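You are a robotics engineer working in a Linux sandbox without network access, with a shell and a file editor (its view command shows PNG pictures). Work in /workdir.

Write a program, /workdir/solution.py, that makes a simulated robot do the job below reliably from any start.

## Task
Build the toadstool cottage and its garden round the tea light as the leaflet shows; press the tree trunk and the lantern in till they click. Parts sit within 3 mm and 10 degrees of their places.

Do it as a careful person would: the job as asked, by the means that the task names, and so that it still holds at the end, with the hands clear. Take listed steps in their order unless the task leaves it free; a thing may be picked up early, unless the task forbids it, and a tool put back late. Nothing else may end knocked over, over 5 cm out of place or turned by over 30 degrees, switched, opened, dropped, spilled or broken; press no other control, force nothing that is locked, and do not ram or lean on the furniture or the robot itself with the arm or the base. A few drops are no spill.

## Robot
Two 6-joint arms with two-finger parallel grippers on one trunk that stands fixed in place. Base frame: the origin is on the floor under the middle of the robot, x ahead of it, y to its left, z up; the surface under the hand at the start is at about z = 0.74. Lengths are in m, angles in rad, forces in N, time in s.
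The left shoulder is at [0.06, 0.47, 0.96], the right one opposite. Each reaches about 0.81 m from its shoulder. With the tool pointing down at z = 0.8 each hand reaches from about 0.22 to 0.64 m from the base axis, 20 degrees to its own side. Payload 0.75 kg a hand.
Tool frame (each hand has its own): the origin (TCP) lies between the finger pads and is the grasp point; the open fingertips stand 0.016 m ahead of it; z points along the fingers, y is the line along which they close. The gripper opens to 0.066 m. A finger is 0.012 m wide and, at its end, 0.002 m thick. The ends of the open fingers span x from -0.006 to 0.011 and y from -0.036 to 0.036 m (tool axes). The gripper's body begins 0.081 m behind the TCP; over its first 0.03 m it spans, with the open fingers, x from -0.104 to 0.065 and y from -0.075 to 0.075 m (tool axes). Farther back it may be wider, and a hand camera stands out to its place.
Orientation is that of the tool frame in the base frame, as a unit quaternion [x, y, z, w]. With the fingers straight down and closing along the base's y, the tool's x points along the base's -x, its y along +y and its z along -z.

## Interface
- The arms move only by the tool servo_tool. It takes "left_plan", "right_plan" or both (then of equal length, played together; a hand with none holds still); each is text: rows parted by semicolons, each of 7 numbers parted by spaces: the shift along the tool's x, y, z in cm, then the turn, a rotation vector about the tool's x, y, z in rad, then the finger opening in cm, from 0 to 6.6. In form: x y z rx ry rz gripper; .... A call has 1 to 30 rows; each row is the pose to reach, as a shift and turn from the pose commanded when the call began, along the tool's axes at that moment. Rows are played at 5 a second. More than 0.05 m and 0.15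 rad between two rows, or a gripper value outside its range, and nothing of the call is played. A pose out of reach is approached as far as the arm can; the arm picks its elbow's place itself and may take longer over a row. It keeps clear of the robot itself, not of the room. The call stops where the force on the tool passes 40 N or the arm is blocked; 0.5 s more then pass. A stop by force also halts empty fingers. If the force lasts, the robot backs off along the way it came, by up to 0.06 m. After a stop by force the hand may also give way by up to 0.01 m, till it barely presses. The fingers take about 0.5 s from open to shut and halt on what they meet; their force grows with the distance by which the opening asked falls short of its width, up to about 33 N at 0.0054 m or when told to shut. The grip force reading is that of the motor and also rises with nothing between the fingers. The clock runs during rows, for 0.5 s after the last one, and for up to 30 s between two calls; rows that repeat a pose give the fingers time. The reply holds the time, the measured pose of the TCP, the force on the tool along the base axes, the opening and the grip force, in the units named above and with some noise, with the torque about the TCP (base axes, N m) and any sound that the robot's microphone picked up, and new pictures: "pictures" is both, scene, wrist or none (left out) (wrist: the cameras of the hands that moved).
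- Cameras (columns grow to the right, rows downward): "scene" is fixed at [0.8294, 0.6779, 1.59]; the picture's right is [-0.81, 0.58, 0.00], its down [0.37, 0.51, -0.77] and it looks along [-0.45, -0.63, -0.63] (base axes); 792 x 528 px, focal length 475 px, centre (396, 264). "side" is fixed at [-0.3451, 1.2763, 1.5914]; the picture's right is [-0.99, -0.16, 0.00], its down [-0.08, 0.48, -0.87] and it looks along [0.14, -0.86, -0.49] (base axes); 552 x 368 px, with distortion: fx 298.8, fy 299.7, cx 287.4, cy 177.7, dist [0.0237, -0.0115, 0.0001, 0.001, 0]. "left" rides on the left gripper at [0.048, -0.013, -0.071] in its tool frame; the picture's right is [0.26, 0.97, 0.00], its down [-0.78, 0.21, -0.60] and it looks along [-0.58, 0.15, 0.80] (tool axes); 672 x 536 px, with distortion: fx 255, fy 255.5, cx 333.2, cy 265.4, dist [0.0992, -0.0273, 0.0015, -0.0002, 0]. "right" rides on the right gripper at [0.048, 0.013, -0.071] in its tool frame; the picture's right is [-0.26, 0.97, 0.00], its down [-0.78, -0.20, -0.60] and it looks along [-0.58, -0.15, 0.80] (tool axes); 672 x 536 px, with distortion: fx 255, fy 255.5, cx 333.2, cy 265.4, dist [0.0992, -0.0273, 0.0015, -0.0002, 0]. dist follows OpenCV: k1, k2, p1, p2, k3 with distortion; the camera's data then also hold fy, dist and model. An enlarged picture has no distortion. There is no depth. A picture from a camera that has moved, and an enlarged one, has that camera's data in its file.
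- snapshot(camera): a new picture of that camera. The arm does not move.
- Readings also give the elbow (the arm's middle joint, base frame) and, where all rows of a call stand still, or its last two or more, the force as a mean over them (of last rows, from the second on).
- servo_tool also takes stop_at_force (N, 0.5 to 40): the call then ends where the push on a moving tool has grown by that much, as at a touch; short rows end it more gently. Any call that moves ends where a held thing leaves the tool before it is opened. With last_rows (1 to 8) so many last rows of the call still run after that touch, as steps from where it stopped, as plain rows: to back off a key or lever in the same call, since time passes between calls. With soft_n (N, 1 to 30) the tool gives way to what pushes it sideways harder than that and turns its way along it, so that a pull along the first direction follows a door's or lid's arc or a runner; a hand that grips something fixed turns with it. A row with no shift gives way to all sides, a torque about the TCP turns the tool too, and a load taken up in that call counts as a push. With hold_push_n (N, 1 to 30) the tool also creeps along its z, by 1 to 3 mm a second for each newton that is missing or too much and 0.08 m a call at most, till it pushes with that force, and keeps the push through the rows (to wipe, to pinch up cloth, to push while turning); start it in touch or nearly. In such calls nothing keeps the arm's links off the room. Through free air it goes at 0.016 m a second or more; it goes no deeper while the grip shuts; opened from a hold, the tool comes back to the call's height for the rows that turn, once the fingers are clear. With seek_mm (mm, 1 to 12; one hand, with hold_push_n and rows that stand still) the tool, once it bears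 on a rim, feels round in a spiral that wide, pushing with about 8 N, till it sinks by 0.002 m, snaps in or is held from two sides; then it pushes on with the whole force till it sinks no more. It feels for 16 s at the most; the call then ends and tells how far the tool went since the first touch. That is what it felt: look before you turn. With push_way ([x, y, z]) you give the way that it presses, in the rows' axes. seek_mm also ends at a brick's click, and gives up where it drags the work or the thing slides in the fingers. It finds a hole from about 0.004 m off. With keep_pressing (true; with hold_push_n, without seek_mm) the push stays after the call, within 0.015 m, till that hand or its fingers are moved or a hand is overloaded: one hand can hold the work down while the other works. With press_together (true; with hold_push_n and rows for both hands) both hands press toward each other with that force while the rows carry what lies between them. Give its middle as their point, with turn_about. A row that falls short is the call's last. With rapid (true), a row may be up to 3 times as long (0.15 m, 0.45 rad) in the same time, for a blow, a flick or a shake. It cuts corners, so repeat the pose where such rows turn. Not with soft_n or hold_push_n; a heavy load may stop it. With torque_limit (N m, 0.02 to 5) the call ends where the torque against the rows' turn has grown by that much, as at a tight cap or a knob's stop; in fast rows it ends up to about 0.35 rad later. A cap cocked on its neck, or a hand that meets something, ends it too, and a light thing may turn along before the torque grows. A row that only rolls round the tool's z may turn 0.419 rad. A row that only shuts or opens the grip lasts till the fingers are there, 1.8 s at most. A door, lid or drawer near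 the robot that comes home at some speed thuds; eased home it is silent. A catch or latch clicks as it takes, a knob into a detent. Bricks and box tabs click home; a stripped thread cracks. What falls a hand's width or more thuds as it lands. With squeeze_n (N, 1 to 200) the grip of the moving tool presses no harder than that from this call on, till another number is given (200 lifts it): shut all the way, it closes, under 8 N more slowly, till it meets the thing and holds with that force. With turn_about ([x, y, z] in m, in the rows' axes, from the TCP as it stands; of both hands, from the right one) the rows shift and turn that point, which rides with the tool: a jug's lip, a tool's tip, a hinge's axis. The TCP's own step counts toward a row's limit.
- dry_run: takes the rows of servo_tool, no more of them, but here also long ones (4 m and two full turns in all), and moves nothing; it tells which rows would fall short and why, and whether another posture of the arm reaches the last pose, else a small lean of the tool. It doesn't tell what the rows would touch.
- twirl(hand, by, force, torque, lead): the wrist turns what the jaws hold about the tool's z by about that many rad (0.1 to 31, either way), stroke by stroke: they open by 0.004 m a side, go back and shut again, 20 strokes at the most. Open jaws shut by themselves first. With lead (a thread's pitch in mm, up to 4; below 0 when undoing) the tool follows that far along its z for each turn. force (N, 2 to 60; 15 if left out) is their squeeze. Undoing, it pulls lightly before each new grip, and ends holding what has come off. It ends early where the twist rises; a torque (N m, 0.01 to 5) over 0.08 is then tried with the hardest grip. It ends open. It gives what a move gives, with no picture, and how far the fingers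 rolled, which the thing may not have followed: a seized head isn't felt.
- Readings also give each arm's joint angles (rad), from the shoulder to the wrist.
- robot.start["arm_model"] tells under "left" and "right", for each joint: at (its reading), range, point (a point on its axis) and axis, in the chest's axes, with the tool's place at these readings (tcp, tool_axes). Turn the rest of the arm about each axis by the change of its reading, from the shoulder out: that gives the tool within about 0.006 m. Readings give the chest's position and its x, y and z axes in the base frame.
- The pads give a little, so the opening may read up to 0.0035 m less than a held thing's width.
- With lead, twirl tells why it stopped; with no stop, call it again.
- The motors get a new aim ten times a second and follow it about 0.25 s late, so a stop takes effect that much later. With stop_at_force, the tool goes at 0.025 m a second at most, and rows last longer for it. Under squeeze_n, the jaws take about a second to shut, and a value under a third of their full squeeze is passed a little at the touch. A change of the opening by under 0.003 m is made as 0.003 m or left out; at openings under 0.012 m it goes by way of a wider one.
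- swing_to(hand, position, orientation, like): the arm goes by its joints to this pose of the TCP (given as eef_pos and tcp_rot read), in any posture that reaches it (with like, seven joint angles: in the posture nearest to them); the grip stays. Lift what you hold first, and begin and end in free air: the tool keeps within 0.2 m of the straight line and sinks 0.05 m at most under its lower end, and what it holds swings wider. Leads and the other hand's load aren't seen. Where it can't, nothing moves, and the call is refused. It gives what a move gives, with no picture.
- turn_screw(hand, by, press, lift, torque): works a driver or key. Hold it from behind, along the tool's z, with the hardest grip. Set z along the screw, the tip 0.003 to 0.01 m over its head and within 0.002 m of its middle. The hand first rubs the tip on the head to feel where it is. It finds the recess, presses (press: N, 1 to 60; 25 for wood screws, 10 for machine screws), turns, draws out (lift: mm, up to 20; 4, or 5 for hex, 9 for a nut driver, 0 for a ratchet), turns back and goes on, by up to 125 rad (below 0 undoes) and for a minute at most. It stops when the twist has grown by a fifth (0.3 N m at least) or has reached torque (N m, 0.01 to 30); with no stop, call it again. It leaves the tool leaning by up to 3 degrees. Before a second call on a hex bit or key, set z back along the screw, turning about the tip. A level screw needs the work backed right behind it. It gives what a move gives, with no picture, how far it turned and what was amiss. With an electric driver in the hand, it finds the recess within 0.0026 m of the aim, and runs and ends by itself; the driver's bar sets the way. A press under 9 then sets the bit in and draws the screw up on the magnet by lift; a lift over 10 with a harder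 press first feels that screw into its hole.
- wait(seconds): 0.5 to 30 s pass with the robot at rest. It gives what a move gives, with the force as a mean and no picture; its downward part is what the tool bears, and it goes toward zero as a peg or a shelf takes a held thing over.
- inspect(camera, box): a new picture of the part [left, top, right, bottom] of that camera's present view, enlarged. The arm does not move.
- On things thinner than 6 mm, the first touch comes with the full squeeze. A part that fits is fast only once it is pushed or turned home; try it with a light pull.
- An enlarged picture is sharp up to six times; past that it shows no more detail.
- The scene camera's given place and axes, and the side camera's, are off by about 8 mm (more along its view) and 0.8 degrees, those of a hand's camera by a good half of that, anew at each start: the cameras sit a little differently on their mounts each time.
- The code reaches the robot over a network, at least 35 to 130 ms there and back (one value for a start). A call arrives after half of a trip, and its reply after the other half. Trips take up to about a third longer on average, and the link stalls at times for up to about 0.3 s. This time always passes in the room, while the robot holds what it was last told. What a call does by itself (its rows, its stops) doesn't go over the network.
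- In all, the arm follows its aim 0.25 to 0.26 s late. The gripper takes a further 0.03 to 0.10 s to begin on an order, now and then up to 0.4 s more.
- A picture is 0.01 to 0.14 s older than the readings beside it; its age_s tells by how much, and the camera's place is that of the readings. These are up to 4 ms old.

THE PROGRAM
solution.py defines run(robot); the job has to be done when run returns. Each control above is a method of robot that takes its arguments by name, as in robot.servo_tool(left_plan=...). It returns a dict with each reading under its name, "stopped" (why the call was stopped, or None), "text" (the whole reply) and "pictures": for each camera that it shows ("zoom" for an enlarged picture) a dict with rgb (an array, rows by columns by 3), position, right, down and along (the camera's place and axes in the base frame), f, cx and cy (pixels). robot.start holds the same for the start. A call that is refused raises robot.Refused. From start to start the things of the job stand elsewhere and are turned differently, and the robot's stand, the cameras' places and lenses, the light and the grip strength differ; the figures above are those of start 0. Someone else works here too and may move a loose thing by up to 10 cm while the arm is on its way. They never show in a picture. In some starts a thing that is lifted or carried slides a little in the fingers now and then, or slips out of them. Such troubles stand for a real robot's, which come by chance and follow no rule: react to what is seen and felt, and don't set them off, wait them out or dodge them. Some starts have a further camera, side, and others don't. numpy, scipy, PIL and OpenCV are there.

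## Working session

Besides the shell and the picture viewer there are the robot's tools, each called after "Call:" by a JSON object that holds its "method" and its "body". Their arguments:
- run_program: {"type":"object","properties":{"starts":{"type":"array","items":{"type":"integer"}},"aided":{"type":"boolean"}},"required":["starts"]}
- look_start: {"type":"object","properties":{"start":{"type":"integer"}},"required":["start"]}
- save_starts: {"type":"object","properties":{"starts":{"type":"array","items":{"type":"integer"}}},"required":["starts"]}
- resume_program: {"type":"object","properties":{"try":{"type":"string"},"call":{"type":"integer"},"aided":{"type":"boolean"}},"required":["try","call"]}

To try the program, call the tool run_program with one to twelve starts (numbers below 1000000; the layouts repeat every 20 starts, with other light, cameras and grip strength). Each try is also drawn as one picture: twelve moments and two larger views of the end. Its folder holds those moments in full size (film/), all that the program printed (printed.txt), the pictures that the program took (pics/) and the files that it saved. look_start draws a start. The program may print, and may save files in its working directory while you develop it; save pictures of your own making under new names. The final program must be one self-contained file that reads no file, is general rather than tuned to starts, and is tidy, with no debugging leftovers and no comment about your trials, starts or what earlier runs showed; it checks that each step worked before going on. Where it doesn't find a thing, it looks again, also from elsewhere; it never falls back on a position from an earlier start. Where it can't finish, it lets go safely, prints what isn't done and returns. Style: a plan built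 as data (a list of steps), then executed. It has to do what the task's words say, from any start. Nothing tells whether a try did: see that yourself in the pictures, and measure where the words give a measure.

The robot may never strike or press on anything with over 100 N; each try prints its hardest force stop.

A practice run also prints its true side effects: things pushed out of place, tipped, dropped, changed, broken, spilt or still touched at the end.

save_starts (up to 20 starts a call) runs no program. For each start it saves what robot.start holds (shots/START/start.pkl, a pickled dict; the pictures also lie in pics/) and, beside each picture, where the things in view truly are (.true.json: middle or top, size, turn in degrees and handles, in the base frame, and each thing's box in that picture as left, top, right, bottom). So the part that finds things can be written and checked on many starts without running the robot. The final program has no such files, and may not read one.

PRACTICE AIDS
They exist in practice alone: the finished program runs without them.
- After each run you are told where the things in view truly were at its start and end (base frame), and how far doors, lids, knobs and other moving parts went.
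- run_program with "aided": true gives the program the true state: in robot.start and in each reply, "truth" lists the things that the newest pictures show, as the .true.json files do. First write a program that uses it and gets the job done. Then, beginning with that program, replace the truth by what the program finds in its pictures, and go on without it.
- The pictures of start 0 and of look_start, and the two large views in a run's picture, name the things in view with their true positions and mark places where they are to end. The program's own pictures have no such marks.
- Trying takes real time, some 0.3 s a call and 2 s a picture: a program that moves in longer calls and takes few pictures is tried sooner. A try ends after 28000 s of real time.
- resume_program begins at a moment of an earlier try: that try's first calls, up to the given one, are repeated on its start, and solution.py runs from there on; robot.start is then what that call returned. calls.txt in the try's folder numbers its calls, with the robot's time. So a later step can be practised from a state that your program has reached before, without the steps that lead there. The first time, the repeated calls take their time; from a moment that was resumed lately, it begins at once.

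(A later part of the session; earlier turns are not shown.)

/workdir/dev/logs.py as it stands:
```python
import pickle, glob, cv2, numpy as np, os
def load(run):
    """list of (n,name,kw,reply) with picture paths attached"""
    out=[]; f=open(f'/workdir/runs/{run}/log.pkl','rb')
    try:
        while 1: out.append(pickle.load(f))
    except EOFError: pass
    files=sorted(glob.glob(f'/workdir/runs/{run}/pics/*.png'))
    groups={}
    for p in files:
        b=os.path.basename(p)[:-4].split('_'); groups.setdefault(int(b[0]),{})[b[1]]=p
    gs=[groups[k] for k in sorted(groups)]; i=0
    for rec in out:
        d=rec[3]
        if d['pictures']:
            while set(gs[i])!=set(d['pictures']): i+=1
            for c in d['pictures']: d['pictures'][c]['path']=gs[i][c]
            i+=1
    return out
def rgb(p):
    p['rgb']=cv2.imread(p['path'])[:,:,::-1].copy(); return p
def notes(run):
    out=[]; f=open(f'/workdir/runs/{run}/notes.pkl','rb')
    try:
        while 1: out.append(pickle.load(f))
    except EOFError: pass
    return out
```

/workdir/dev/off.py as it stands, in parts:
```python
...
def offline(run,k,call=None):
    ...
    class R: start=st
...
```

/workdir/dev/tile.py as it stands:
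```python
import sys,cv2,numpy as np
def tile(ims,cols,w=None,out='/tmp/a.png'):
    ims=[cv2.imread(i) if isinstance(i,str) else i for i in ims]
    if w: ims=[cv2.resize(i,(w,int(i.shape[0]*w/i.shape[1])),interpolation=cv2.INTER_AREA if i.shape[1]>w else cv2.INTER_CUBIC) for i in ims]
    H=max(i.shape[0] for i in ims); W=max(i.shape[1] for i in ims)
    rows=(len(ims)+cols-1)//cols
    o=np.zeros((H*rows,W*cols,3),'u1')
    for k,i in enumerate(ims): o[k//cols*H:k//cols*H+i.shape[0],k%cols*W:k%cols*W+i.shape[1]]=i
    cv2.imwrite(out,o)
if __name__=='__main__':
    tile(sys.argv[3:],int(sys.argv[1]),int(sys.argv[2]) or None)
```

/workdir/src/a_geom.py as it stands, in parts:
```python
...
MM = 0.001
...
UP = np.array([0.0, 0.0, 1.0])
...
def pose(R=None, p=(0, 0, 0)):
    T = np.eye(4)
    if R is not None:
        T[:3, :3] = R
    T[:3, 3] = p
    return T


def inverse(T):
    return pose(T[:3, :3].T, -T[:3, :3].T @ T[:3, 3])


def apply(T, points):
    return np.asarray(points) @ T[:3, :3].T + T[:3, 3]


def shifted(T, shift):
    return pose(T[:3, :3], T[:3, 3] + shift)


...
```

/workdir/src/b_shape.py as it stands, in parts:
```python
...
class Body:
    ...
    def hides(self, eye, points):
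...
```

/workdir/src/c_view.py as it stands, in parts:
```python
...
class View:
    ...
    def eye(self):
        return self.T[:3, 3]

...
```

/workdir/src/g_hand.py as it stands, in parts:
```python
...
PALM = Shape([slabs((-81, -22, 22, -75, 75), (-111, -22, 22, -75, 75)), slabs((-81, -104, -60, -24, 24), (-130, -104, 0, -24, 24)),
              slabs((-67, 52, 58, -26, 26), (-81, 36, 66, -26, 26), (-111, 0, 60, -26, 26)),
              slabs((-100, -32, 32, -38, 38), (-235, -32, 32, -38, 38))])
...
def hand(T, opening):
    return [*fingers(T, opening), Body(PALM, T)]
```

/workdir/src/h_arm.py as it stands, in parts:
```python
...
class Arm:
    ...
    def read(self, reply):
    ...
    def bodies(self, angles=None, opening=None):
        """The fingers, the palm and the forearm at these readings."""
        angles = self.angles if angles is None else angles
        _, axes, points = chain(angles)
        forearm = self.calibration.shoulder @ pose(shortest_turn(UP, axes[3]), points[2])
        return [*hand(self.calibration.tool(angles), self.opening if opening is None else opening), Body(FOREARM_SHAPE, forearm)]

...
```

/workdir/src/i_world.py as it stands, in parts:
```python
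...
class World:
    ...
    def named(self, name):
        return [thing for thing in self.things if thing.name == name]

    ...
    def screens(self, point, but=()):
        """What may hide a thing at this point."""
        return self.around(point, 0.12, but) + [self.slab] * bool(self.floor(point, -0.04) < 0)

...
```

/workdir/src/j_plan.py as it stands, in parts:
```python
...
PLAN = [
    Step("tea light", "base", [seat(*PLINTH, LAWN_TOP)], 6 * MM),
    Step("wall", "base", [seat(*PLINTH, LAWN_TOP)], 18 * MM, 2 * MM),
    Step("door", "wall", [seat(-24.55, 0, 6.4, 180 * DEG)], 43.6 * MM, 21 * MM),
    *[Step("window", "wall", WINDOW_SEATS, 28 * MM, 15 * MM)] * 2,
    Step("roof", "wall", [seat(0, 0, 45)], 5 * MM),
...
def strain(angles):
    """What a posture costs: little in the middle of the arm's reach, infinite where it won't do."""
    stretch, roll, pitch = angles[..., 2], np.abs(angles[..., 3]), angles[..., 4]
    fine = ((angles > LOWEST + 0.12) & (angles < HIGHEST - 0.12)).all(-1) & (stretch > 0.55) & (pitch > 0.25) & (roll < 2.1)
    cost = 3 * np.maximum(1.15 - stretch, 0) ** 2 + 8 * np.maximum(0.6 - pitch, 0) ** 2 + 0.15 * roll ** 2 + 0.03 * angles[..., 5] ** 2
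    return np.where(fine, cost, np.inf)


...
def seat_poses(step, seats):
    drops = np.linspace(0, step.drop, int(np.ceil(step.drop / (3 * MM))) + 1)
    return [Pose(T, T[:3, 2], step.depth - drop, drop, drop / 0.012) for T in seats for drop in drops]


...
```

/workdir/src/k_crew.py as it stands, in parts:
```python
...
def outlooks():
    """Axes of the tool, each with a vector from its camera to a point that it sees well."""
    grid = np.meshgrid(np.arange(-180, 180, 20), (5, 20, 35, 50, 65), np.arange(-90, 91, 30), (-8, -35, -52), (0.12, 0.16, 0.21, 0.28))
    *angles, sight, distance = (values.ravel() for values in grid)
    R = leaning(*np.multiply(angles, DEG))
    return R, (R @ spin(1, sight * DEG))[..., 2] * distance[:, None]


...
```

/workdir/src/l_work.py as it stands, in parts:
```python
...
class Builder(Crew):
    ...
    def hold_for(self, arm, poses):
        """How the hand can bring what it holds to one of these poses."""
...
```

```bash
cd /workdir && cat src/f_kinematics.py; cat dev/x_debug.py dev/x_log.py dev/off.py dev/mk.py dev/ms.py dev/rm.py dev/py dev/par
```

```text
# ---------------------------------------------------------------- kinematics
# An arm's six angles: waist, shoulder, elbow, forearm roll, wrist pitch, wrist roll.

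UPPER_ARM, FOREARM, HAND = np.array([0.0595, 0.0, 0.3]), 0.3, 0.1998
LOWEST = np.array([-3.054, -1.815, 0.035, -3.054, -1.833, -3.054])
HIGHEST = np.array([3.054, 1.222, 3.107, 3.054, 2.199, 3.054])
READING_NOISE = np.array([0.3, 0.3, 0.3, 0.5, 0.5, 1.0]) * 0.001


def spin(axis, angles):
    """Rotations about y (axis 1) or z (axis 2) for an array of angles."""
    i, j = (2, 0) if axis == 1 else (0, 1)
    R = np.zeros(np.shape(angles) + (3, 3))
    R[..., axis, axis] = 1
    R[..., i, i] = R[..., j, j] = np.cos(angles)
    R[..., j, i] = np.sin(angles)
    R[..., i, j] = -R[..., j, i]
    return R


def chain(angles):
    """The tool's pose from the shoulder, and each joint's axis and a point on it."""
    frames, R = [], np.eye(3)
    for k, axis in enumerate((2, 1, 1, 2, 1, 2)):
        R = R @ spin(axis, angles[..., k])
        frames.append(R)
    elbow = frames[1] @ UPPER_ARM
    wrist = elbow + FOREARM * frames[2][..., 2]
    T = np.zeros(angles.shape[:-1] + (4, 4))
    T[..., :3, :3], T[..., :3, 3], T[..., 3, 3] = R, wrist + HAND * R[..., 2], 1
    axes = np.stack([frame[..., axis] for frame, axis in zip(frames, (2, 1, 1, 2, 1, 2))], -2)
    return T, axes, np.stack([0 * elbow, 0 * elbow, elbow, wrist, wrist, wrist], -2)


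def forward(angles):
    return chain(angles)[0]


def backward(T):
    """The angles that give the tool this pose from the shoulder, elbow up; nan where it is out of reach."""
    wrist = T[..., :3, 3] - HAND * T[..., :3, 2]
    upper, crook = norm(UPPER_ARM), np.arctan2(UPPER_ARM[0], UPPER_ARM[2])
    cosine = (norm(wrist) ** 2 - upper ** 2 - FOREARM ** 2) / (2 * upper * FOREARM)
    bend = np.arccos(np.where(np.abs(cosine) <= 1, cosine, np.nan))
    waist = np.arctan2(wrist[..., 1], wrist[..., 0])
    shoulder = (np.arctan2(norm(wrist[..., :2]), wrist[..., 2]) - crook
                - np.arctan2(FOREARM * np.sin(bend), upper + FOREARM * np.cos(bend)))
    M = np.swapaxes(spin(2, waist) @ spin(1, shoulder + bend + crook), -1, -2) @ T[..., :3, :3]
    return np.stack([waist, shoulder, bend + crook, np.arctan2(M[..., 1, 2], M[..., 0, 2]),
                     np.arccos(np.clip(M[..., 2, 2], -1, 1)), np.arctan2(M[..., 2, 1], -M[..., 2, 0])], -1)


def levers(angles):
    """The lever of the hand's weight about each joint."""
    T, axes, points = chain(angles)
    weight = T[..., :3, 3] - 0.1 * T[..., :3, 2]
    return -np.cross(axes, weight[..., None, :] - points)[..., 2]


def differences(T, T0):
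    turns = T[..., :3, :3] @ np.swapaxes(T0[..., :3, :3], -1, -2)
    vectors = Rotation.from_matrix(turns.reshape(-1, 3, 3)).as_rotvec().reshape(turns.shape[:-1])
    return np.concatenate([vectors, T[..., :3, 3] - T0[..., :3, 3]], -1)


@dataclass
class Sighting:
    """A camera's pose as the grid gave it, with the arm's readings."""
    angles: np.ndarray
    T: np.ndarray
    information: np.ndarray
    placed: bool = False    # whether it is known in which cell of the grid it lies


class Calibration:
    """Learns from located pictures where an arm's tool and camera truly are at given readings.

    Parameters: steps of the shoulder's pose and of the camera's mount, offsets of the joints, their sag under weight.
    """
    DOUBT = np.r_[0.02, 0.02, 0.06, 0.02, 0.02, 0.02, [0.008] * 3, 0.005, 0.005, 0.008, 1e-4, [0.05] * 5, [0.01] * 4]

    def __init__(self, shoulder, mount):
        self.given = pose(p=shoulder), mount
        self.values = np.zeros(len(self.DOUBT))
        self.covariance = np.diag(self.DOUBT ** 2)
        self.samples = []

    @property
    def shoulder(self):
        return nudged(self.given[0], self.values[:6])

    @property
    def mount(self):
        return nudged(self.given[1], self.values[6:12])

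    @staticmethod
    def slack(values, angles):
        return values[12:18] + np.r_[0, values[18:] * (1, 1, 3, 3), 0] * levers(angles)

    def tool(self, angles, values=None):
        values = self.values if values is None else values
        return nudged(self.given[0], values[:6]) @ forward(angles + self.slack(values, angles))

    def camera(self, angles, values=None):
        values = self.values if values is None else values
        return self.tool(angles, values) @ nudged(self.given[1], values[6:12])

    def angles(self, tool):
        """The readings at which the tool has this pose in the world."""
        true = backward(inverse(self.shoulder) @ tool)
        return true - self.slack(self.values, true - self.slack(self.values, true))

    def slopes(self, angles):
        """The camera's poses and their derivatives by the parameters and by the readings."""
        T, h = self.camera(angles), 1e-5
        by_values = [self.camera(angles, self.values + step) for step in h * np.eye(len(self.values))]
        by_angles = [self.camera(angles + step) for step in h * np.eye(6)]
        J = np.moveaxis(differences(np.array(by_values + by_angles), T), 0, -1) / h
        return T, J[..., :-6], J[..., -6:]

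    @staticmethod
    def scatter(by_angles):
        return READING_NOISE ** 2 * by_angles @ np.swapaxes(by_angles, -1, -2) + np.linalg.inv(certainty(0.0007, 0.15 * MM))

    def expect(self, angles):
        """The camera's pose at these readings and its covariance."""
        T, by_values, by_angles = self.slopes(angles)
        return T, by_values @ self.covariance @ by_values.T + self.scatter(by_angles)

    def cells(self, angles, T, information):
        """The whole cells that a pose found from the grid has to be shifted by, or None if that can't be told yet."""
        expected, covariance = self.expect(angles)
        miss, covariance = difference(T, expected), covariance + np.linalg.inv(information + certainty(1.0, 1.0))
        sure, flat = [0, 1, 2, 5], [3, 4]
        gain = covariance[np.ix_(flat, sure)] @ np.linalg.inv(covariance[np.ix_(sure, sure)])
        doubt = np.sqrt(np.diag(covariance[np.ix_(flat, flat)] - gain @ covariance[np.ix_(sure, flat)]))
        shift = (gain @ miss[sure] - miss[flat]) / CELL
        first = not any(sample.placed for sample in self.samples)
        if first or (doubt.max() < 1.3 * MM and np.abs(shift - np.round(shift)).max() < 0.35):
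            return np.r_[np.round(shift) * CELL, 0]
        return None

    def learn(self, sample):
        """Takes in a picture, and places it and earlier ones on the grid as soon as their cells are certain."""
        self.samples = [s for s in self.samples if np.abs(s.angles - sample.angles).max() > 0.05][-120:] + [sample]
        for waiting in [s for s in self.samples if not s.placed][::-1][:6]:
            shift = self.cells(waiting.angles, waiting.T, waiting.information)
            if shift is not None:
                waiting.T, waiting.placed = shifted(waiting.T, shift), True
            if shift is not None or waiting is sample:
                self.solve()

    def shift(self, cells):
        """Counts the grid's cells from another origin."""
        self.given = shifted(self.given[0], cells), self.given[1]
        for sample in self.samples:
            sample.T = shifted(sample.T, cells)

    def solve(self):
        angles, seen = np.array([s.angles for s in self.samples]), np.array([s.T for s in self.samples])
        covariances = np.array([np.linalg.inv(s.information + certainty(1.0, 1.0))
                                + np.diag([0, 0, 0, 1.0, 1.0, 0]) * (not s.placed) for s in self.samples])
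        for _ in range(3 if len(angles) < 12 else 1):
            T, J, by_angles = self.slopes(angles)
            miss = differences(seen, T)[..., None]
            weights = np.linalg.inv(covariances + self.scatter(by_angles))
            if len(angles) >= 12:
                weights /= np.maximum(np.swapaxes(miss, 1, 2) @ weights @ miss / 25, 1)
            weighted = np.swapaxes(J, 1, 2) @ weights
            self.covariance = np.linalg.inv((weighted @ J).sum(0) + np.diag(self.DOUBT ** -2))
            self.values = self.values + self.covariance @ ((weighted @ miss).sum(0)[:, 0] - self.values / self.DOUBT ** 2)

import traceback, os, copy
DBG=dict(n=0,robot=None,t0=time.time())
def P(*a): print(f"[{DBG['robot'].n-1}]",*a,flush=True)
def mmdeg(d): return 'd(%5.1f %5.1f %5.1f)mm (%5.1f %5.1f %5.1f)deg'%(*(d[3:]*1e3),*(d[:3]/DEG))
def overlay(view,bodies,others,label):
    im=view.rgb[:,:,::-1].copy()
    for b in bodies:
        e=find_edges(view,b,1e-3,others)
        if e is not None:
            for p,s,ql in zip(view.project(e.points),e.support,e.quality):
                cv2.circle(im,tuple(np.int32(p*8)),11,(0,255,0) if s>0.5 else (0,200,255) if s>0.25 else (0,0,255) if ql>0.25 else (255,0,255),-1,cv2.LINE_AA,3)
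    im=cv2.resize(im,(504,402),interpolation=cv2.INTER_AREA); cv2.putText(im,label,(5,20),0,0.6,(0,0,255),2); return im
def wrap(cls,name):
    def deco(f):
        old=getattr(cls,name); setattr(cls,name,lambda s,*a,**k:f(old,s,*a,**k))
    return deco
@wrap(Crew,'measure')
def _(old,s,thing,views,*a,**k):
    T0=thing.T.copy(); fit=None
    try: fit=old(s,thing,views,*a,**k)
    finally:
        DBG['n']+=1; n=DBG['n']; others=s.world.screens(thing.centre,[thing])
        zs=[v for v in views if v.lens is None][-2:] if thing.name!='base' else views[-4:][::2]
        zs=zs if len(zs)>1 else views[-2:]
        if fit: P(f'  m{n} {thing.name} s={fit.score:.2f} n={fit.count}',mmdeg(difference(thing.T,T0)),'doubt %.2f'%(doubt_of(fit.information)*1e3))
        else: P(f'  m{n} {thing.name} FAILED')
        cv2.imwrite(f'm{n:03d}.jpg',np.hstack([overlay(v,[thing],others,f'm{n} {thing.name}') for v in zs]),[1,85])
        note(DBG['robot'],'measure',n=n,name=thing.name,T0=T0,T=thing.T,views=[(v.T,getattr(v,'call',None)) for v in views],world=[(t.name,t.T) for t in s.world.things],screens=[[(b.shape is FINGER,b.shape is PALM,b.T) for b in v.screens] for v in views],balance=[v.balance for v in views])
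    return fit
@wrap(Arm,'correct')
def _(old,s,step,point,axis):
    old(s,step,point,axis); P('  correct',s.side,mmdeg(step))
@wrap(Arm,'slide')
def _(old,s,shift,point,*a,**k):
    r=old(s,shift,point,*a,**k); P('  slide',s.side,shift*1e3,'short',r*1e3,'F',s.force,'lag',(s.aim-s.angles)*1e3); return r
@wrap(Arm,'play')
def _(old,s,aims,span=None,**k):
    try: old(s,aims,span,**k)
    finally:
        extra={a:b for a,b in s.reply.items() if 'sound' in a or 'heard' in a}
        lines=[l for l in s.reply['text'].splitlines() if not l.startswith(('clock','left_','right_','chest','left j','right j'))]
        if lines or extra: P('  TEXT',lines,extra)
    if span is not None and (span==0 or len(aims)<6): P('  fingers',s.side,'span %.1f opening %.1f'%(span*1e3,s.opening*1e3),'grip',s.reply[s.side+'_gripper_force'])
@wrap(Arm,'look')
def _(old,s):
    v=old(s)
    if len(s.calibration.samples)>11 and (not v.sighting or not v.sighting.placed): P('  look',s.side,'NO GRID' if not v.sighting else 'unplaced')
    return v
@wrap(View,'__init__')
def _(old,s,picture,T):
    old(s,picture,T); s.call=picture.get('call')
@wrap(Builder,'pick')
def _(old,s,arm,thing,hold):
    P('PICK',thing.name,arm.side,thing.centre*1e3,'tilt %.0f'%np.degrees(np.arccos(-hold.tool[2,2])),'w %.1f open %.1f'%(hold.width*1e3,hold.opening*1e3),'q',arm.calibration.angles(hold.tool))
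    old(s,arm,thing,hold); P('  grip vs plan',mmdeg(difference(arm.grip,inverse(hold.tool)@hold.pose.T@pose(inverse(hold.pose.T)[:3,:3]@hold.pose.T[:3,:3]))) if thing.kind.turns==1 else '', 'pad in thing',apply(inverse(arm.grip),PAD)*1e3)
@wrap(Builder,'hold_for')
def _(old,s,arm,poses):
    h=old(s,arm,poses); P('PLACE',arm.held.name,h.pose.T[:3,3]*1e3,'tilt %.0f drop %.0f open %.1f'%(np.degrees(np.arccos(-h.tool[2,2])),h.pose.drop*1e3,h.opening*1e3),'q',arm.calibration.angles(h.tool)); return h
def state_of(b):
    things=b.world.things
    return dict(things=[(t.name,t.T,things.index(t.host) if t.host else None) for t in things],mat=b.world.mat,leaflets=[x.shape.points for x in b.world.leaflets],
        arms=[dict(aim=a.aim,aim_known=a.aim_known,pull=a.pull,span=a.span,mat_colours=a.mat_colours,cal=a.calibration.__dict__|dict(samples=[x.__dict__ for x in a.calibration.samples])) for a in b.arms])
def restore(b,st):
    b.world=World(st['mat'],[Body(Shape([solid('white',p/MM)]),np.eye(4)) for p in st['leaflets']]); b.world.things=[Thing(n,T) for n,T,_ in st['things']]
    for t,(_,_,h) in zip(b.world.things,st['things']): t.host=None if h is None else b.world.things[h]
    for a,d in zip(b.arms,st['arms']):
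        cal=d.pop('cal'); a.__dict__.update(d); a.calibration.__dict__.update(cal); a.calibration.samples=[Sighting(**x) for x in cal['samples']]
@wrap(Builder,'build')
def _(old,s,step):
    k=sum(t.host is not None for t in s.world.things)
    pickle.dump(state_of(s),open(f'state{k:02d}.pkl','wb'))
    P('=====',k,step.part,'real %.0f'%(time.time()-DBG['t0']),'clock',max(a.reply['clock'] for a in s.arms)); old(s,step)
    for t in s.world.named(step.part):
        if t.host:
            d=min((difference(inverse(t.host.T)@t.T,nearest_turn(t.kind,T,inverse(t.host.T)@t.T)) for T in step.seats),key=lambda d:norm(d[3:])); P('SEATED',t.name,mmdeg(d))
@wrap(World,'update')
def _(old,s,*a):
    T0={t:t.T for t in s.things}; old(s,*a)
    P('SURVEY new:',[(t.name,np.round(t.centre*1e3).tolist()) for t in s.things if t not in T0] if T0 else len(s.things),'lack',[k for k in KINDS if len(s.named(k))<KINDS[k].count],'moved',[(t.name,round(norm(t.T[:3,3]-T0[t][:3,3])*1e3,1)) for t in s.things if t in T0 and norm(t.T[:3,3]-T0[t][:3,3])>1.5e-3])
_run=run
RESUME=None; UNTIL=99
def run(robot):
    DBG['robot']=robot=Logged(robot)
    try:
        if RESUME is None and UNTIL==99: _run(robot)
        else:
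            if RESUME:
                first=pickle.load(open(f'/workdir/runs/{RESUME[0]}/log.pkl','rb'))[3]
                for c,p in first['pictures'].items(): p['rgb']=np.zeros((536,672,3),'u1')
                now=robot.start; robot.start=first; b=Builder(robot)
                for a in b.arms: a.read(now)
                restore(b,pickle.load(open(f'/workdir/runs/{RESUME[0]}/state{RESUME[1]:02d}.pkl','rb'))); b.surveys=1
            else: b=Builder(robot)
            b.work(PLAN[RESUME[1] if RESUME else 0:UNTIL])
    except Exception as e: print(''.join(l for l in traceback.format_tb(e.__traceback__) if 'in _\n' not in l and 'lambda' not in l and 'in run' not in l).replace('~','').replace('^',''),repr(e))
    P('END real %.0f'%(time.time()-DBG['t0']))
    print(' '*1500)

import pickle, time
class Logged:
    def __init__(s,robot):
        s.robot=robot; s.start=robot.start; s.Refused=robot.Refused; s.f=open('log.pkl','wb'); s.n=0; s.put('start',{},robot.start,0)
    def put(s,name,kw,r,dt):
        d={k:v for k,v in r.items() if k!='pictures'}
        d['pictures']={c:{a:b for a,b in p.items() if a!='rgb'} for c,p in (r.get('pictures') or {}).items()}
        for p in (r.get('pictures') or {}).values(): p['call']=s.n
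        pickle.dump((s.n,name,kw,d,dt),s.f); s.f.flush(); s.n+=1
    def __getattr__(s,name):
        def call(**kw):
            t=time.time(); r=getattr(s.robot,name)(**kw); s.put(name,kw,r,time.time()-t); return r
        return call
def note(robot,tag,**data):
    with open('notes.pkl','ab') as f: pickle.dump((robot.n-1,tag,data),f)
np.set_printoptions(precision=2,suppress=True,linewidth=200)
"""an offline Builder from a saved state"""
from lib import *
_dbg=open('/workdir/dev/x_debug.py').read(); exec(_dbg[_dbg.index('def restore('):_dbg.index("@wrap(Builder,'build')")])
def offline(run,k,call=None):
    L=logs.load(run); st=L[0][3]
    for p in st['pictures'].values(): logs.rgb(p)
    class R: start=st
    b=Builder(R); restore(b,pickle.load(open(f'/workdir/runs/{run}/state{k:02d}.pkl','rb'))); b.surveys=1
    for a in b.arms:
        a.angles=a.aim.copy()
        if call: a.read(L[call][3]); a.aim=a.angles-sag(a.angles)
        def play(aims,span=None,a=a,**k): print(a.side,len(aims),'rows',aims[-1], a.calibration.tool(aims[-1])[:3,3]); a.aim=aims[-1]; a.angles=a.aim+sag(a.aim)
        a.play=play
    return b
import glob,sys
src=''.join(open(f).read() for f in sorted(glob.glob('/workdir/src/*.py')))
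if len(sys.argv)>1: src+=open('/workdir/dev/x_log.py').read()+''.join(open(f).read() for f in sys.argv[1:])
open('/workdir/solution.py','w').write(src); compile(src,'s','exec'); print(len(src.splitlines()),'lines')
import sys,cv2,numpy as np
run=sys.argv[1]; ims=[cv2.imread(f'/workdir/runs/{run}/m{int(n):03d}.jpg') for n in sys.argv[2:]]
w=max(i.shape[1] for i in ims); ims=[np.pad(i,((0,0),(0,w-i.shape[1]),(0,0))) for i in ims]
if len(ims)>2:
    ims+=[ims[0]*0]*(len(ims)%2); im=np.vstack([np.hstack(ims[i:i+2]) for i in range(0,len(ims),2)]); im=cv2.resize(im,None,fx=0.8,fy=0.8,interpolation=cv2.INTER_AREA)
else: im=np.vstack(ims)
cv2.imwrite('/tmp/a.png',im)
"""replay of measure notes"""
from lib import *
_c={}
def load_measure(run,k):
    if run not in _c: _c[run]=logs.load(run),{d['n']:d for _,t,d in logs.notes(run) if t=='measure'}
    L,N=_c[run]; d=N[k]; views=[]
    for (T,call),scr,bal in zip(d['views'],d['screens'],d['balance']):
        p=dict(list(L[call][3]['pictures'].values())[0]); v=View(logs.rgb(p),T); v.balance=bal; v.call=call; v.tints=TINTS
        v.screens=[Body(FINGER if f else PALM if pl else FOREARM_SHAPE,Ts) for f,pl,Ts in scr]; views.append(v)
    things=[Thing(n,T) for n,T in d['world']]; th=min((t for t in things if t.name==d['name']),key=lambda t:norm(t.T[:3,3]-d['T'][:3,3]))
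    others=[t for t in things if t is not th and norm(t.centre-th.centre)<t.shape.radius+0.12]
    return d,views,th,others
def mmdeg(d): return 'd(%5.1f %5.1f %5.1f)mm (%5.1f %5.1f %5.1f)deg'%(*(d[3:]*1e3),*(d[:3]/DEG))
def all_measures(run): load_measure(run,1); return _c[run][1]
#!/bin/bash
PYTHONPATH=$PYTHONPATH:/workdir/dev OMP_NUM_THREADS=1 OPENBLAS_NUM_THREADS=1 exec python "$@"
#!/bin/bash
# par script mode runs... : two processes
s=$1; m=$2; shift 2; a=(); b=(); i=0
for r in "$@"; do if ((i++%2)); then b+=($r); else a+=($r); fi; done
/workdir/dev/py $s $m "${a[@]}" > /tmp/o1 2>&1 & /workdir/dev/py $s $m "${b[@]}" > /tmp/o2 2>&1; wait; cat /tmp/o1 /tmp/o2
```

```bash
cd /workdir && ls; ls runs | tail -8; ls runs/016_start8 | head -50; cat runs/016_start8/printed.txt | cut -c1-190 | head -90; cat dev/lib.py | head -70
```

```text
dev
pics
runs
shots
solution.py
src
start0
012_start4
012_start5
012_start6
012_start8
013_start8
014_start8
015_start8
016_start8
calls.txt
film
film.png
log.pkl
m001.jpg
m002.jpg
m003.jpg
m004.jpg
m005.jpg
m006.jpg
m007.jpg
m008.jpg
m009.jpg
m010.jpg
m011.jpg
m012.jpg
m013.jpg
m014.jpg
m015.jpg
m016.jpg
m017.jpg
m018.jpg
m019.jpg
m020.jpg
m021.jpg
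m022.jpg
m023.jpg
m024.jpg
m025.jpg
m026.jpg
m027.jpg
m028.jpg
m029.jpg
m030.jpg
m031.jpg
m032.jpg
m033.jpg
m034.jpg
m035.jpg
m036.jpg
notes.pkl
pics
printed.txt
solution.py
state00.pkl
state01.pkl
state02.pkl
[28] SURVEY new: 21 lack [] moved []
[28] ===== 0 tea light real 89 clock 88.3
[28] PICK tea light right [ 388.94 -130.04   15.53] tilt 23 w 30.0 open 41.0 q [ 0.64  0.62  1.72  0.51  0.78 -1.6 ]
[30]   m1 tea light s=0.80 n=280 d(  0.6  -0.4  -0.8)mm ( -0.1  -0.0  -1.1)deg doubt 0.25
[32]   m2 tea light s=0.78 n=568 d( -0.6   0.4   0.7)mm (  0.1   0.0   0.2)deg doubt 0.11
[33]   slide right [ -0.09  -0.06 -29.78] short [-0.26  0.69  0.12] F [-0.5  0.   1.6] lag [-1.46 -3.4  -2.98  2.9  -1.81 -0.88]
[34]   m3 tea light s=0.77 n=281 d( -0.1   0.6  -0.5)mm ( -0.3  -0.0  -0.0)deg doubt 0.19
[35]   fingers right span 0.0 opening 27.9 grip 18.5
[36]   slide right [ 0.  0. 35.] short [-0.48 -0.93 -0.53] F [ 0.5  0.2 -3.2] lag [ -3.02 -31.83 -12.89   2.36   2.89   0.74]
[37]   m4 tea light s=0.81 n=246 d(  0.1   0.7   1.0)mm (  0.0  -0.1  -0.4)deg doubt 0.21
[37]   grip vs plan  pad in thing [ 0.31 -2.12 12.49]
[37] PLACE tea light [491.89  34.05  20.13] tilt 23 drop 0 open 36.4 q [ 0.82  1.06  0.76  0.14  0.98 -0.4 ]
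[42]   m5 base s=0.82 n=397 d(  0.1  -0.2  -0.1)mm (  0.1  -0.0   0.0)deg doubt 0.07
[42]   m6 tea light s=0.77 n=464 d( -0.8  -0.9   0.7)mm (  0.4   0.1  -0.2)deg doubt 0.13
[43]   correct right d(  0.9   1.8  -1.1)mm ( -0.0  -0.0  -0.0)deg
[46]   m7 base s=0.83 n=401 d(  0.0   0.0  -0.0)mm (  0.0   0.0   0.0)deg doubt 0.08
[46]   m8 tea light s=0.68 n=465 d( -0.0   0.1  -0.4)mm (  0.1   0.0  -7.1)deg doubt 0.15
[47]   correct right d(  0.3  -0.8  -2.3)mm ( -0.0  -0.0  -0.0)deg
[50]   m9 base s=0.83 n=376 d( -0.0   0.0  -0.0)mm ( -0.0  -0.0   0.0)deg doubt 0.08
[50]   m10 tea light s=0.76 n=470 d(  0.0   0.1   0.1)mm ( -0.1   0.1  -1.8)deg doubt 0.15
[51]   correct right d(  0.4  -0.2  -0.1)mm ( -0.0  -0.0  -0.0)deg
[54]   m11 base s=0.83 n=376 d( -0.0  -0.1   0.1)mm ( -0.0   0.0  -0.0)deg doubt 0.08
[54]   m12 tea light s=0.78 n=469 d(  0.1  -0.1   0.2)mm (  0.0   0.0  -0.9)deg doubt 0.14
[55]   slide right [ 0.   -0.   -5.92] short [-0.85 -0.15 -0.65] F [-0.8 -0.1  2.3] lag [-0.95 -9.84 -2.63  1.32 -3.92 -3.05]
[58]   m13 tea light s=0.82 n=313 d( -0.1  -0.2  -0.3)mm ( -0.1   0.1  -2.0)deg doubt 0.16
[59]   slide right [ 0. -0. -4.] short [-0.11 -0.44 -1.32] F [-2.1 -0.4  5.1] lag [-0.59 -9.8   1.48 -0.74 -7.72 -2.39]
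[62]   m14 tea light s=0.83 n=295 d(  0.0  -0.2   0.4)mm ( -0.2  -0.1   0.5)deg doubt 0.16
[63]   fingers right span 36.4 opening 36.0 grip 0.0
[64]   slide right [-0.    0.02 25.  ] short [-0.17  0.56 -1.33] F [ 0.9  0.5 -2.8] lag [  0.06 -48.19  -1.54   3.36  -9.46   0.5 ]
[67]   m15 base s=0.81 n=425 d(  0.0   0.0   0.1)mm (  0.0   0.0  -0.0)deg doubt 0.08
[67]   m16 tea light s=0.87 n=357 d( -0.1   0.1  -0.0)mm ( -0.4  -0.3  -1.9)deg doubt 0.13
[67] SEATED tea light d(  0.7  -0.0   0.3)mm ( -0.1  -0.0  -0.0)deg
[67] ===== 1 wall real 177 clock 173.2
[67] PICK wall left [459.97 174.83  25.05] tilt 23 w 56.2 open 66.0 q [-0.76  0.63  1.69  0.46  0.64 -1.32]
[70]   m17 wall s=0.94 n=898 d( -0.1   0.1  -0.2)mm ( -0.0   0.1   0.0)deg doubt 0.07
[73]   m18 wall s=0.94 n=1780 d(  0.1   0.1   0.1)mm ( -0.0  -0.1  -0.0)deg doubt 0.04
[74]   slide left [  0.34   0.39 -47.44] short [ 1.07  1.23 -0.04] F [-1.  -0.5  1.7] lag [ 2.31 -6.71  0.15  5.25 -5.68  0.54]
[75]   m19 wall s=0.90 n=981 d(  0.2   0.1  -0.1)mm (  0.0  -0.1   0.0)deg doubt 0.06
[76]   fingers left span 0.0 opening 55.2 grip 19.0
[77]   slide left [ 0.  0. 35.] short [-0.62  0.17 -0.05] F [ 1.  -0.3 -2.9] lag [ -0.5  -33.29 -15.17  -2.11   6.9    0.76]
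[78]   m20 wall s=0.87 n=968 d(  0.4  -1.4   0.8)mm ( -0.6  -0.3   0.2)deg doubt 0.06
[78]   grip vs plan d( -1.8  -0.2  -0.0)mm (  0.3  -0.5  -0.7)deg pad in thing [-1.52  0.11 13.31]
[78] PLACE wall [491.98  33.87  20.15] tilt 22 drop 0 open 66.0 q [-0.88  0.97  0.94  0.29  1.03 -1.05]
[83]   m21 base s=0.84 n=502 d( -0.1   0.2  -0.2)mm ( -0.1  -0.1  -0.0)deg doubt 0.07
[83]   m22 wall s=0.86 n=1421 d(  0.1   0.3  -0.3)mm (  0.2  -0.2  -0.0)deg doubt 0.05
[84]   correct left d( -0.1  -0.5  -1.6)mm ( -0.0  -0.0  -0.0)deg
[87]   m23 base s=0.85 n=512 d( -0.0  -0.0   0.1)mm (  0.0  -0.0  -0.0)deg doubt 0.07
[87]   m24 wall s=0.85 n=1439 d(  0.0   0.0  -0.1)mm (  0.0  -0.1   0.1)deg doubt 0.05
[88]   correct left d( -0.1  -0.6  -1.0)mm ( -0.0   0.0  -0.0)deg
[91]   m25 base s=0.85 n=524 d(  0.0   0.0  -0.0)mm (  0.0  -0.0   0.0)deg doubt 0.07
[91]   m26 wall s=0.82 n=1442 d( -0.1  -0.0   0.1)mm ( -0.0   0.0   0.1)deg doubt 0.05
[92]   correct left d(  0.3   0.5  -1.0)mm ( -0.0   0.0  -0.0)deg
[95]   m27 base s=0.84 n=522 d( -0.0   0.0  -0.1)mm ( -0.0   0.0   0.0)deg doubt 0.07
[95]   m28 wall s=0.83 n=1465 d( -0.0   0.0  -0.0)mm (  0.0  -0.1  -0.1)deg doubt 0.05
[96]   slide left [-0.    0.   -7.23] short [0.37 0.26 0.66] F [ 0.8 -2.1  1. ] lag [-0.63 -8.17 -3.31  3.51 -4.32 -1.47]
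[99]   m29 wall s=0.82 n=1504 d( -0.2  -0.1   0.0)mm ( -0.2   0.3  -0.0)deg doubt 0.05
[100]   slide left [ -0.     0.01 -16.  ] short [-0.52  0.07 -6.2 ] F [-4.   3.9  8.3] lag [ -0.01  -1.21   4.02   2.56 -19.1   -2.38]
[103]   m30 wall s=0.87 n=1527 d(  0.2   0.1   0.0)mm (  0.2  -0.1  -0.2)deg doubt 0.05
[104]   fingers left span 66.0 opening 66.0 grip 0.1
[105]   slide left [ 0.01 -0.01 25.  ] short [-0.71  0.74 -2.35] F [ 0.6 -1.6 -2.8] lag [ -1.14 -38.8  -19.62   4.3    7.74  -2.54]
[108]   m31 base s=0.79 n=431 d(  0.2  -0.1  -0.1)mm ( -0.1  -0.1  -0.1)deg doubt 0.08
[108]   m32 wall s=0.80 n=1476 d( -0.1  -0.0  -3.7)mm ( -0.5   0.5   0.0)deg doubt 0.05
[108] SEATED wall d( -0.3  -0.6   0.2)mm ( -0.1   0.4  -0.1)deg
[108] ===== 2 door real 261 clock 243.2
[108] PICK door left [383.91 253.08  17.6 ] tilt 15 w 14.0 open 25.0 q [-0.49  0.52  1.78 -0.28  1.04  2.48]
[111]   m33 door s=0.97 n=274 d(  0.0  -0.2   0.4)mm (  0.2   0.0   0.4)deg doubt 0.21
[114]   m34 door s=0.95 n=536 d( -0.0   0.2  -0.2)mm ( -0.3  -0.1  -0.4)deg doubt 0.07
[115]   correct left d(  0.9   0.4  -1.5)mm ( -0.0  -0.0  -0.0)deg
[116]   slide left [  0.24   0.17 -13.59] short [-0.12  0.84 -1.19] F [1.3 0.  1.1] lag [-0.68 -1.48 -3.12 -1.66 -0.11  3.08]
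[117]   m35 door s=0.94 n=266 d( -0.2  -0.1  -0.2)mm ( -0.1   0.5  -0.2)deg doubt 0.24
[118]   fingers left span 0.0 opening 13.3 grip 16.4
[119]   slide left [ 0.  0. 35.] short [-0.75 -0.84  0.65] F [ 0.1 -0.2 -2.5] lag [ -0.81 -30.71 -10.97  -0.63   2.26  -1.57]
[120]   m36 door s=0.93 n=211 d( -0.1  -0.1   0.5)mm (  1.6   0.6  -0.1)deg doubt 0.29
[120]   grip vs plan d(  0.0  -0.6   0.8)mm (  1.7  -0.5   0.2)deg pad in thing [ 0.28  0.11 32.25]
[120] PLACE door [467.24  33.53  26.52] tilt 15 drop 0 open 26.0 q [-0.76  0.89  0.97 -0.25  1.09  0.85]
door: the right arm has no place to look from
  File "solution.py", line 1946, in work
    self.recover()
    
  File "solution.py", line 1937, in recover
    raise RuntimeError("held")
 RuntimeError('held')
[121] END real 298
                                                                                                                                                                                              
"""loads the src modules into one namespace"""
import glob,sys,os,pickle,json,time
sys.path.insert(0,'/workdir/dev')
for _f in sorted(glob.glob('/workdir/src/*.py')): exec(compile(open(_f).read(),_f,'exec'))
from tile import tile
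import logs
np.set_printoptions(precision=2,suppress=True,linewidth=200)
KIND={'electric tea light':'tea light','cottage wall':'wall','brown door panel':'door','blue window panel':'window','red toadstool roof':'roof','white roof spot':'spot','large tree tier':'large tier','medium tree tier':'medium tier','small tree tier':'small tier','white fence':'fence','tree trunk':'trunk'}
def truth(start): return json.load(open(f'/workdir/shots/{start%20}/pics/000_scene.true.json'))['things']
def all_truth(start):
    out=[]
    for f in sorted(glob.glob(f'/workdir/shots/{start%20}/pics/*.true.json')):
        for t in json.load(open(f))['things']:
            if not any(o['name']==t['name'] and np.allclose(o['centre'],t['centre'],atol=2e-3) for o in out): out.append(t)
    return out
def origin(start):
    """base centre on the mat top, in the robot's frame"""
    t=[t for t in all_truth(start) if t['name']=='tree trunk'][0]['centre']
    return np.array([round(t[0]-0.12+0.05,3),round(t[1]+0.3,3),0.749])
def truth_pose(t,o):
    k=KIND[t['name']]; yaw=t['yaw']*DEG+(np.pi/2 if k in('wall','window','fence') else -np.pi/2 if k=='door' else 0)
    return k,pose(rot_z(yaw),np.r_[t['centre'][:2],t['foot_top_z'][0]]-o)
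def upright(v,P,size,px=400):
    P=np.array(P,float); z=P-v.eye; d=norm(z); z/=d; x=np.cross(z,UP) if abs(z[2])<0.97 else np.cross(np.cross(z,[0,-1.,0]),z); x=unit(x); y=np.cross(z,x)
    w=View(dict(right=[1,0,0],down=[0,1,0],along=[0,0,1],position=[0,0,0],rgb=np.zeros((px,px,3),'u1'),f=px*d/size,cx=px/2,cy=px/2),pose(np.c_[x,y,z],v.eye))
    uv=np.stack(np.meshgrid(np.arange(px),np.arange(px)),-1).reshape(-1,2)
    w.rgb=sample(v.rgb,v.project(w.eye+w.rays(uv)).reshape(px,px,2),cv2.INTER_CUBIC); w.balance=v.balance; return w
def draw(v,bodies,im=None,col=(0,255,0),r=7,sp=5):
    im=v.rgb[:,:,::-1].copy() if im is None else im
    for b in bodies:
        P=b.shape.outline(inverse(v.T)@b.T,sp/v.focal[0])[0]
        for p in v.project(apply(b.T,P)): cv2.circle(im,tuple(np.int32(p*8)),r,col,-1,cv2.LINE_AA,3)
    return im
def closeups():
    V=pickle.load(open('/workdir/dev/V.pkl','rb')); o=origin(0)
    return [(n,side,View(logs.rgb(dict(p)),shifted(T,-o))) for n,side,p,T in V]
def show_edges(v,b,others=(),reach=1e-3,px=380,size=None,label=None):
    w=upright(v,b.centre,size or b.shape.radius*2.1,px); im=w.rgb[:,:,::-1].copy(); e=find_edges(v,b,reach,others)
    if e is not None:
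        for p,q,s,ql in zip(w.project(e.points),w.project(e.points+e.outward*e.offset[:,None]),e.support,e.quality):
            cv2.circle(im,tuple(np.int32(p*8)),9,(0,255,0) if s>0.5 else (0,200,255) if s>0.25 else (0,0,255) if ql>0.25 else (255,0,255),-1,cv2.LINE_AA,3)
            if ql>0.25: cv2.line(im,tuple(np.int32(p*8)),tuple(np.int32(q*8)),(255,255,0),1,cv2.LINE_AA,3)
    if label is not None: cv2.putText(im,str(label),(5,20),0,0.6,(0,0,255),2)
    return im
SHAPES={k:v.shape for k,v in KINDS.items()}
def survey_views(run,n=24):
    """replays the survey pictures of a run: arms, {side: views}"""
    L=logs.load(run); st=L[0][3]
    for p in st['pictures'].values(): logs.rgb(p)
    class R: start=st
    arms={s:Arm(R,s) for s in('left','right')}; V={s:[] for s in arms}
    for rec in L[1:]:
        for s in arms:
            if s in rec[3]['pictures'] and sum(map(len,V.values()))<n:
                logs.rgb(rec[3]['pictures'][s]); arms[s].read(rec[3]); V[s].append(arms[s].look())
    for s in arms:
        for v in V[s]: arms[s].locate(v)
    return arms,V
def world_of(start,run=None):
    w=pickle.load(open(f'/workdir/dev/w_{start%20}.pkl','rb')); W=World(w['mat'],[Body(Shape([solid('white',p/MM)]),np.eye(4)) for p in w['stand']]); W.things=[Thing(n,T) for n,T in w['things']]
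    if run is None: return W,w
    arms,V=survey_views(run); arms['right'].calibration.shift(w['cells'])
    for v in V['right']: arms['right'].locate(v)
    return W,V['left']+V['right']
```

View /workdir/start0/pics/000_scene.png

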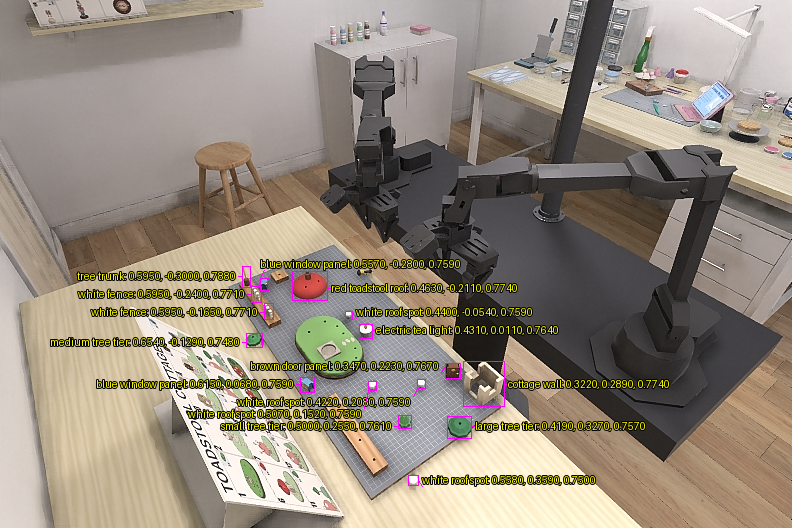

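```bash
cd /workdir && cat > dev/t_watch.py <<'E'
from off import *
b=offline('016_start8',2,121); L,R=b.arms; door=b.world.named('door')[0]
N={d['n']:d for _,t,d in logs.notes('016_start8') if t=='measure'}
L0=logs.load('016_start8'); L.read(L0[120][3]); L.grip=inverse(L.tool)@N[36]['T']; L.held=door; L.read(L0[121][3]); L.span=0
host=b.world.named('wall')[0]; step=PLAN[2]
hold=b.hold_for(L,seat_poses(step,[host.T@T for T in step.seats])); axis=UP
print(L.tool, door.T, R.angles)
swept = [body for rise in (0, hold.pose.run + 30 * MM) for body in hand(shifted(hold.tool, axis * rise), hold.opening)]
arm=R; body=door
point, mount = apply(body.T, body.shape.centre * (1, 1, 0.5)), arm.calibration.mount
others = b.world.screens(point, [body]) + L.bodies()
Rr, sights = outlooks()
tools = np.tile(np.eye(4), (len(Rr), 1, 1))
tools[:, :3, :3], tools[:, :3, 3] = Rr, point - sights - Rr @ mount[:3, 3]
angles = arm.calibration.angles(tools)
ok=np.isfinite(strain(angles)); print(len(ok),ok.sum()); ok&=(tools[:, 2, 3] > 0.03) & (point[2] - sights[:, 2] > 0.07); print(ok.sum())
ch=np.nonzero(ok)[0]
for o in others: print(getattr(o,'name',o.shape is PALM),o.hides(point, point - sights[ch]).sum())
E
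dev/py dev/t_watch.py
```

```text
Traceback (most recent call last):
  File "/workdir/dev/t_watch.py", line 4, in <module>
    L0=logs.load('016_start8'); L.read(L0[120][3]); L.grip=inverse(L.tool)@N[36]['T']; L.held=door; L.read(L0[121][3]); L.span=0
                                ~~~~~~^^^^^^^^^^^^
  File "/workdir/src/h_arm.py", line 58, in read
    turned = Rotation.from_quat(reply[self.side + "_tcp_rot"]).as_matrix()
                                ~~~~~^^^^^^^^^^^^^^^^^^^^^^^^
KeyError: 'left_tcp_rot'
```

```bash
cd /workdir && sed -i 's/L.read(L0\[120\]\[3\])/L.read(L0[119][3])/' dev/t_watch.py && dev/py dev/t_watch.py; dev/py -c "
from lib import *
L=logs.load('016_start8'); print(L[119][3]['text']); print(L[120][3].keys(), L[120][3]['text'])"
```

```text
[[-0.    1.    0.02  0.47]
 [ 0.97  0.01 -0.25  0.03]
 [-0.25  0.02 -0.97  0.12]
 [ 0.    0.    0.    1.  ]] [[-1.   -0.    0.01  0.47]
 [ 0.   -1.    0.    0.03]
 [ 0.01  0.    1.    0.08]
 [ 0.    0.    0.    1.  ]] [ 0.01 -0.29  1.86 -0.    1.39  0.01]
7560 1831
1699
base 0
wall 0
tea light 0
False 0
False 0
False 13
True 27
False 0
clock: 278.4
left_eef_pos: [0.3807, 0.2423, 0.8334]
left_tcp_rot: [0.974, 0.167, -0.146, 0.039]
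left_ft_force: [0.1, -0.2, -2.5]
left_mean force: [0.21, -0.33, -3.24]
left_ft_torque: [-0.05, -0.12, 0.02]
left_opening: 0.013
left_gripper_force: 16.8
left_joint angles: [0.496, 0.456, 0.0, 1.756, 0.269, 1.129, -2.447]
left_elbow: [0.223, 0.3821, 1.203]
right_eef_pos: [0.3659, -0.4686, 1.0675]
right_tcp_rot: [0.001, 0.996, -0.001, 0.088]
right_ft_force: [0.3, -0.1, 0.0]
right_mean force: [0.74, -0.16, -0.29]
right_ft_torque: [-0.02, 0.0, -0.02]
right_opening: 0.066
right_gripper_force: 0.0
right_joint angles: [0.007, -0.291, 0.0, 1.864, -0.003, 1.393, 0.009]
right_elbow: [0.0311, -0.4698, 1.2639]
left joints allow a turn about the tool's z of: [0.524, -5.411]
chest position: [-0.0, -0.0, 0.96]
chest axes: [[1.0, 0.0, 0.0], [0.0, 1.0, 0.0], [0.0, 0.0, 1.0]]
dict_keys(['stopped', 'text', '4.15 times; it has an f, cx and cy of its own', 'pictures']) 4.15 times; it has an f, cx and cy of its own
```

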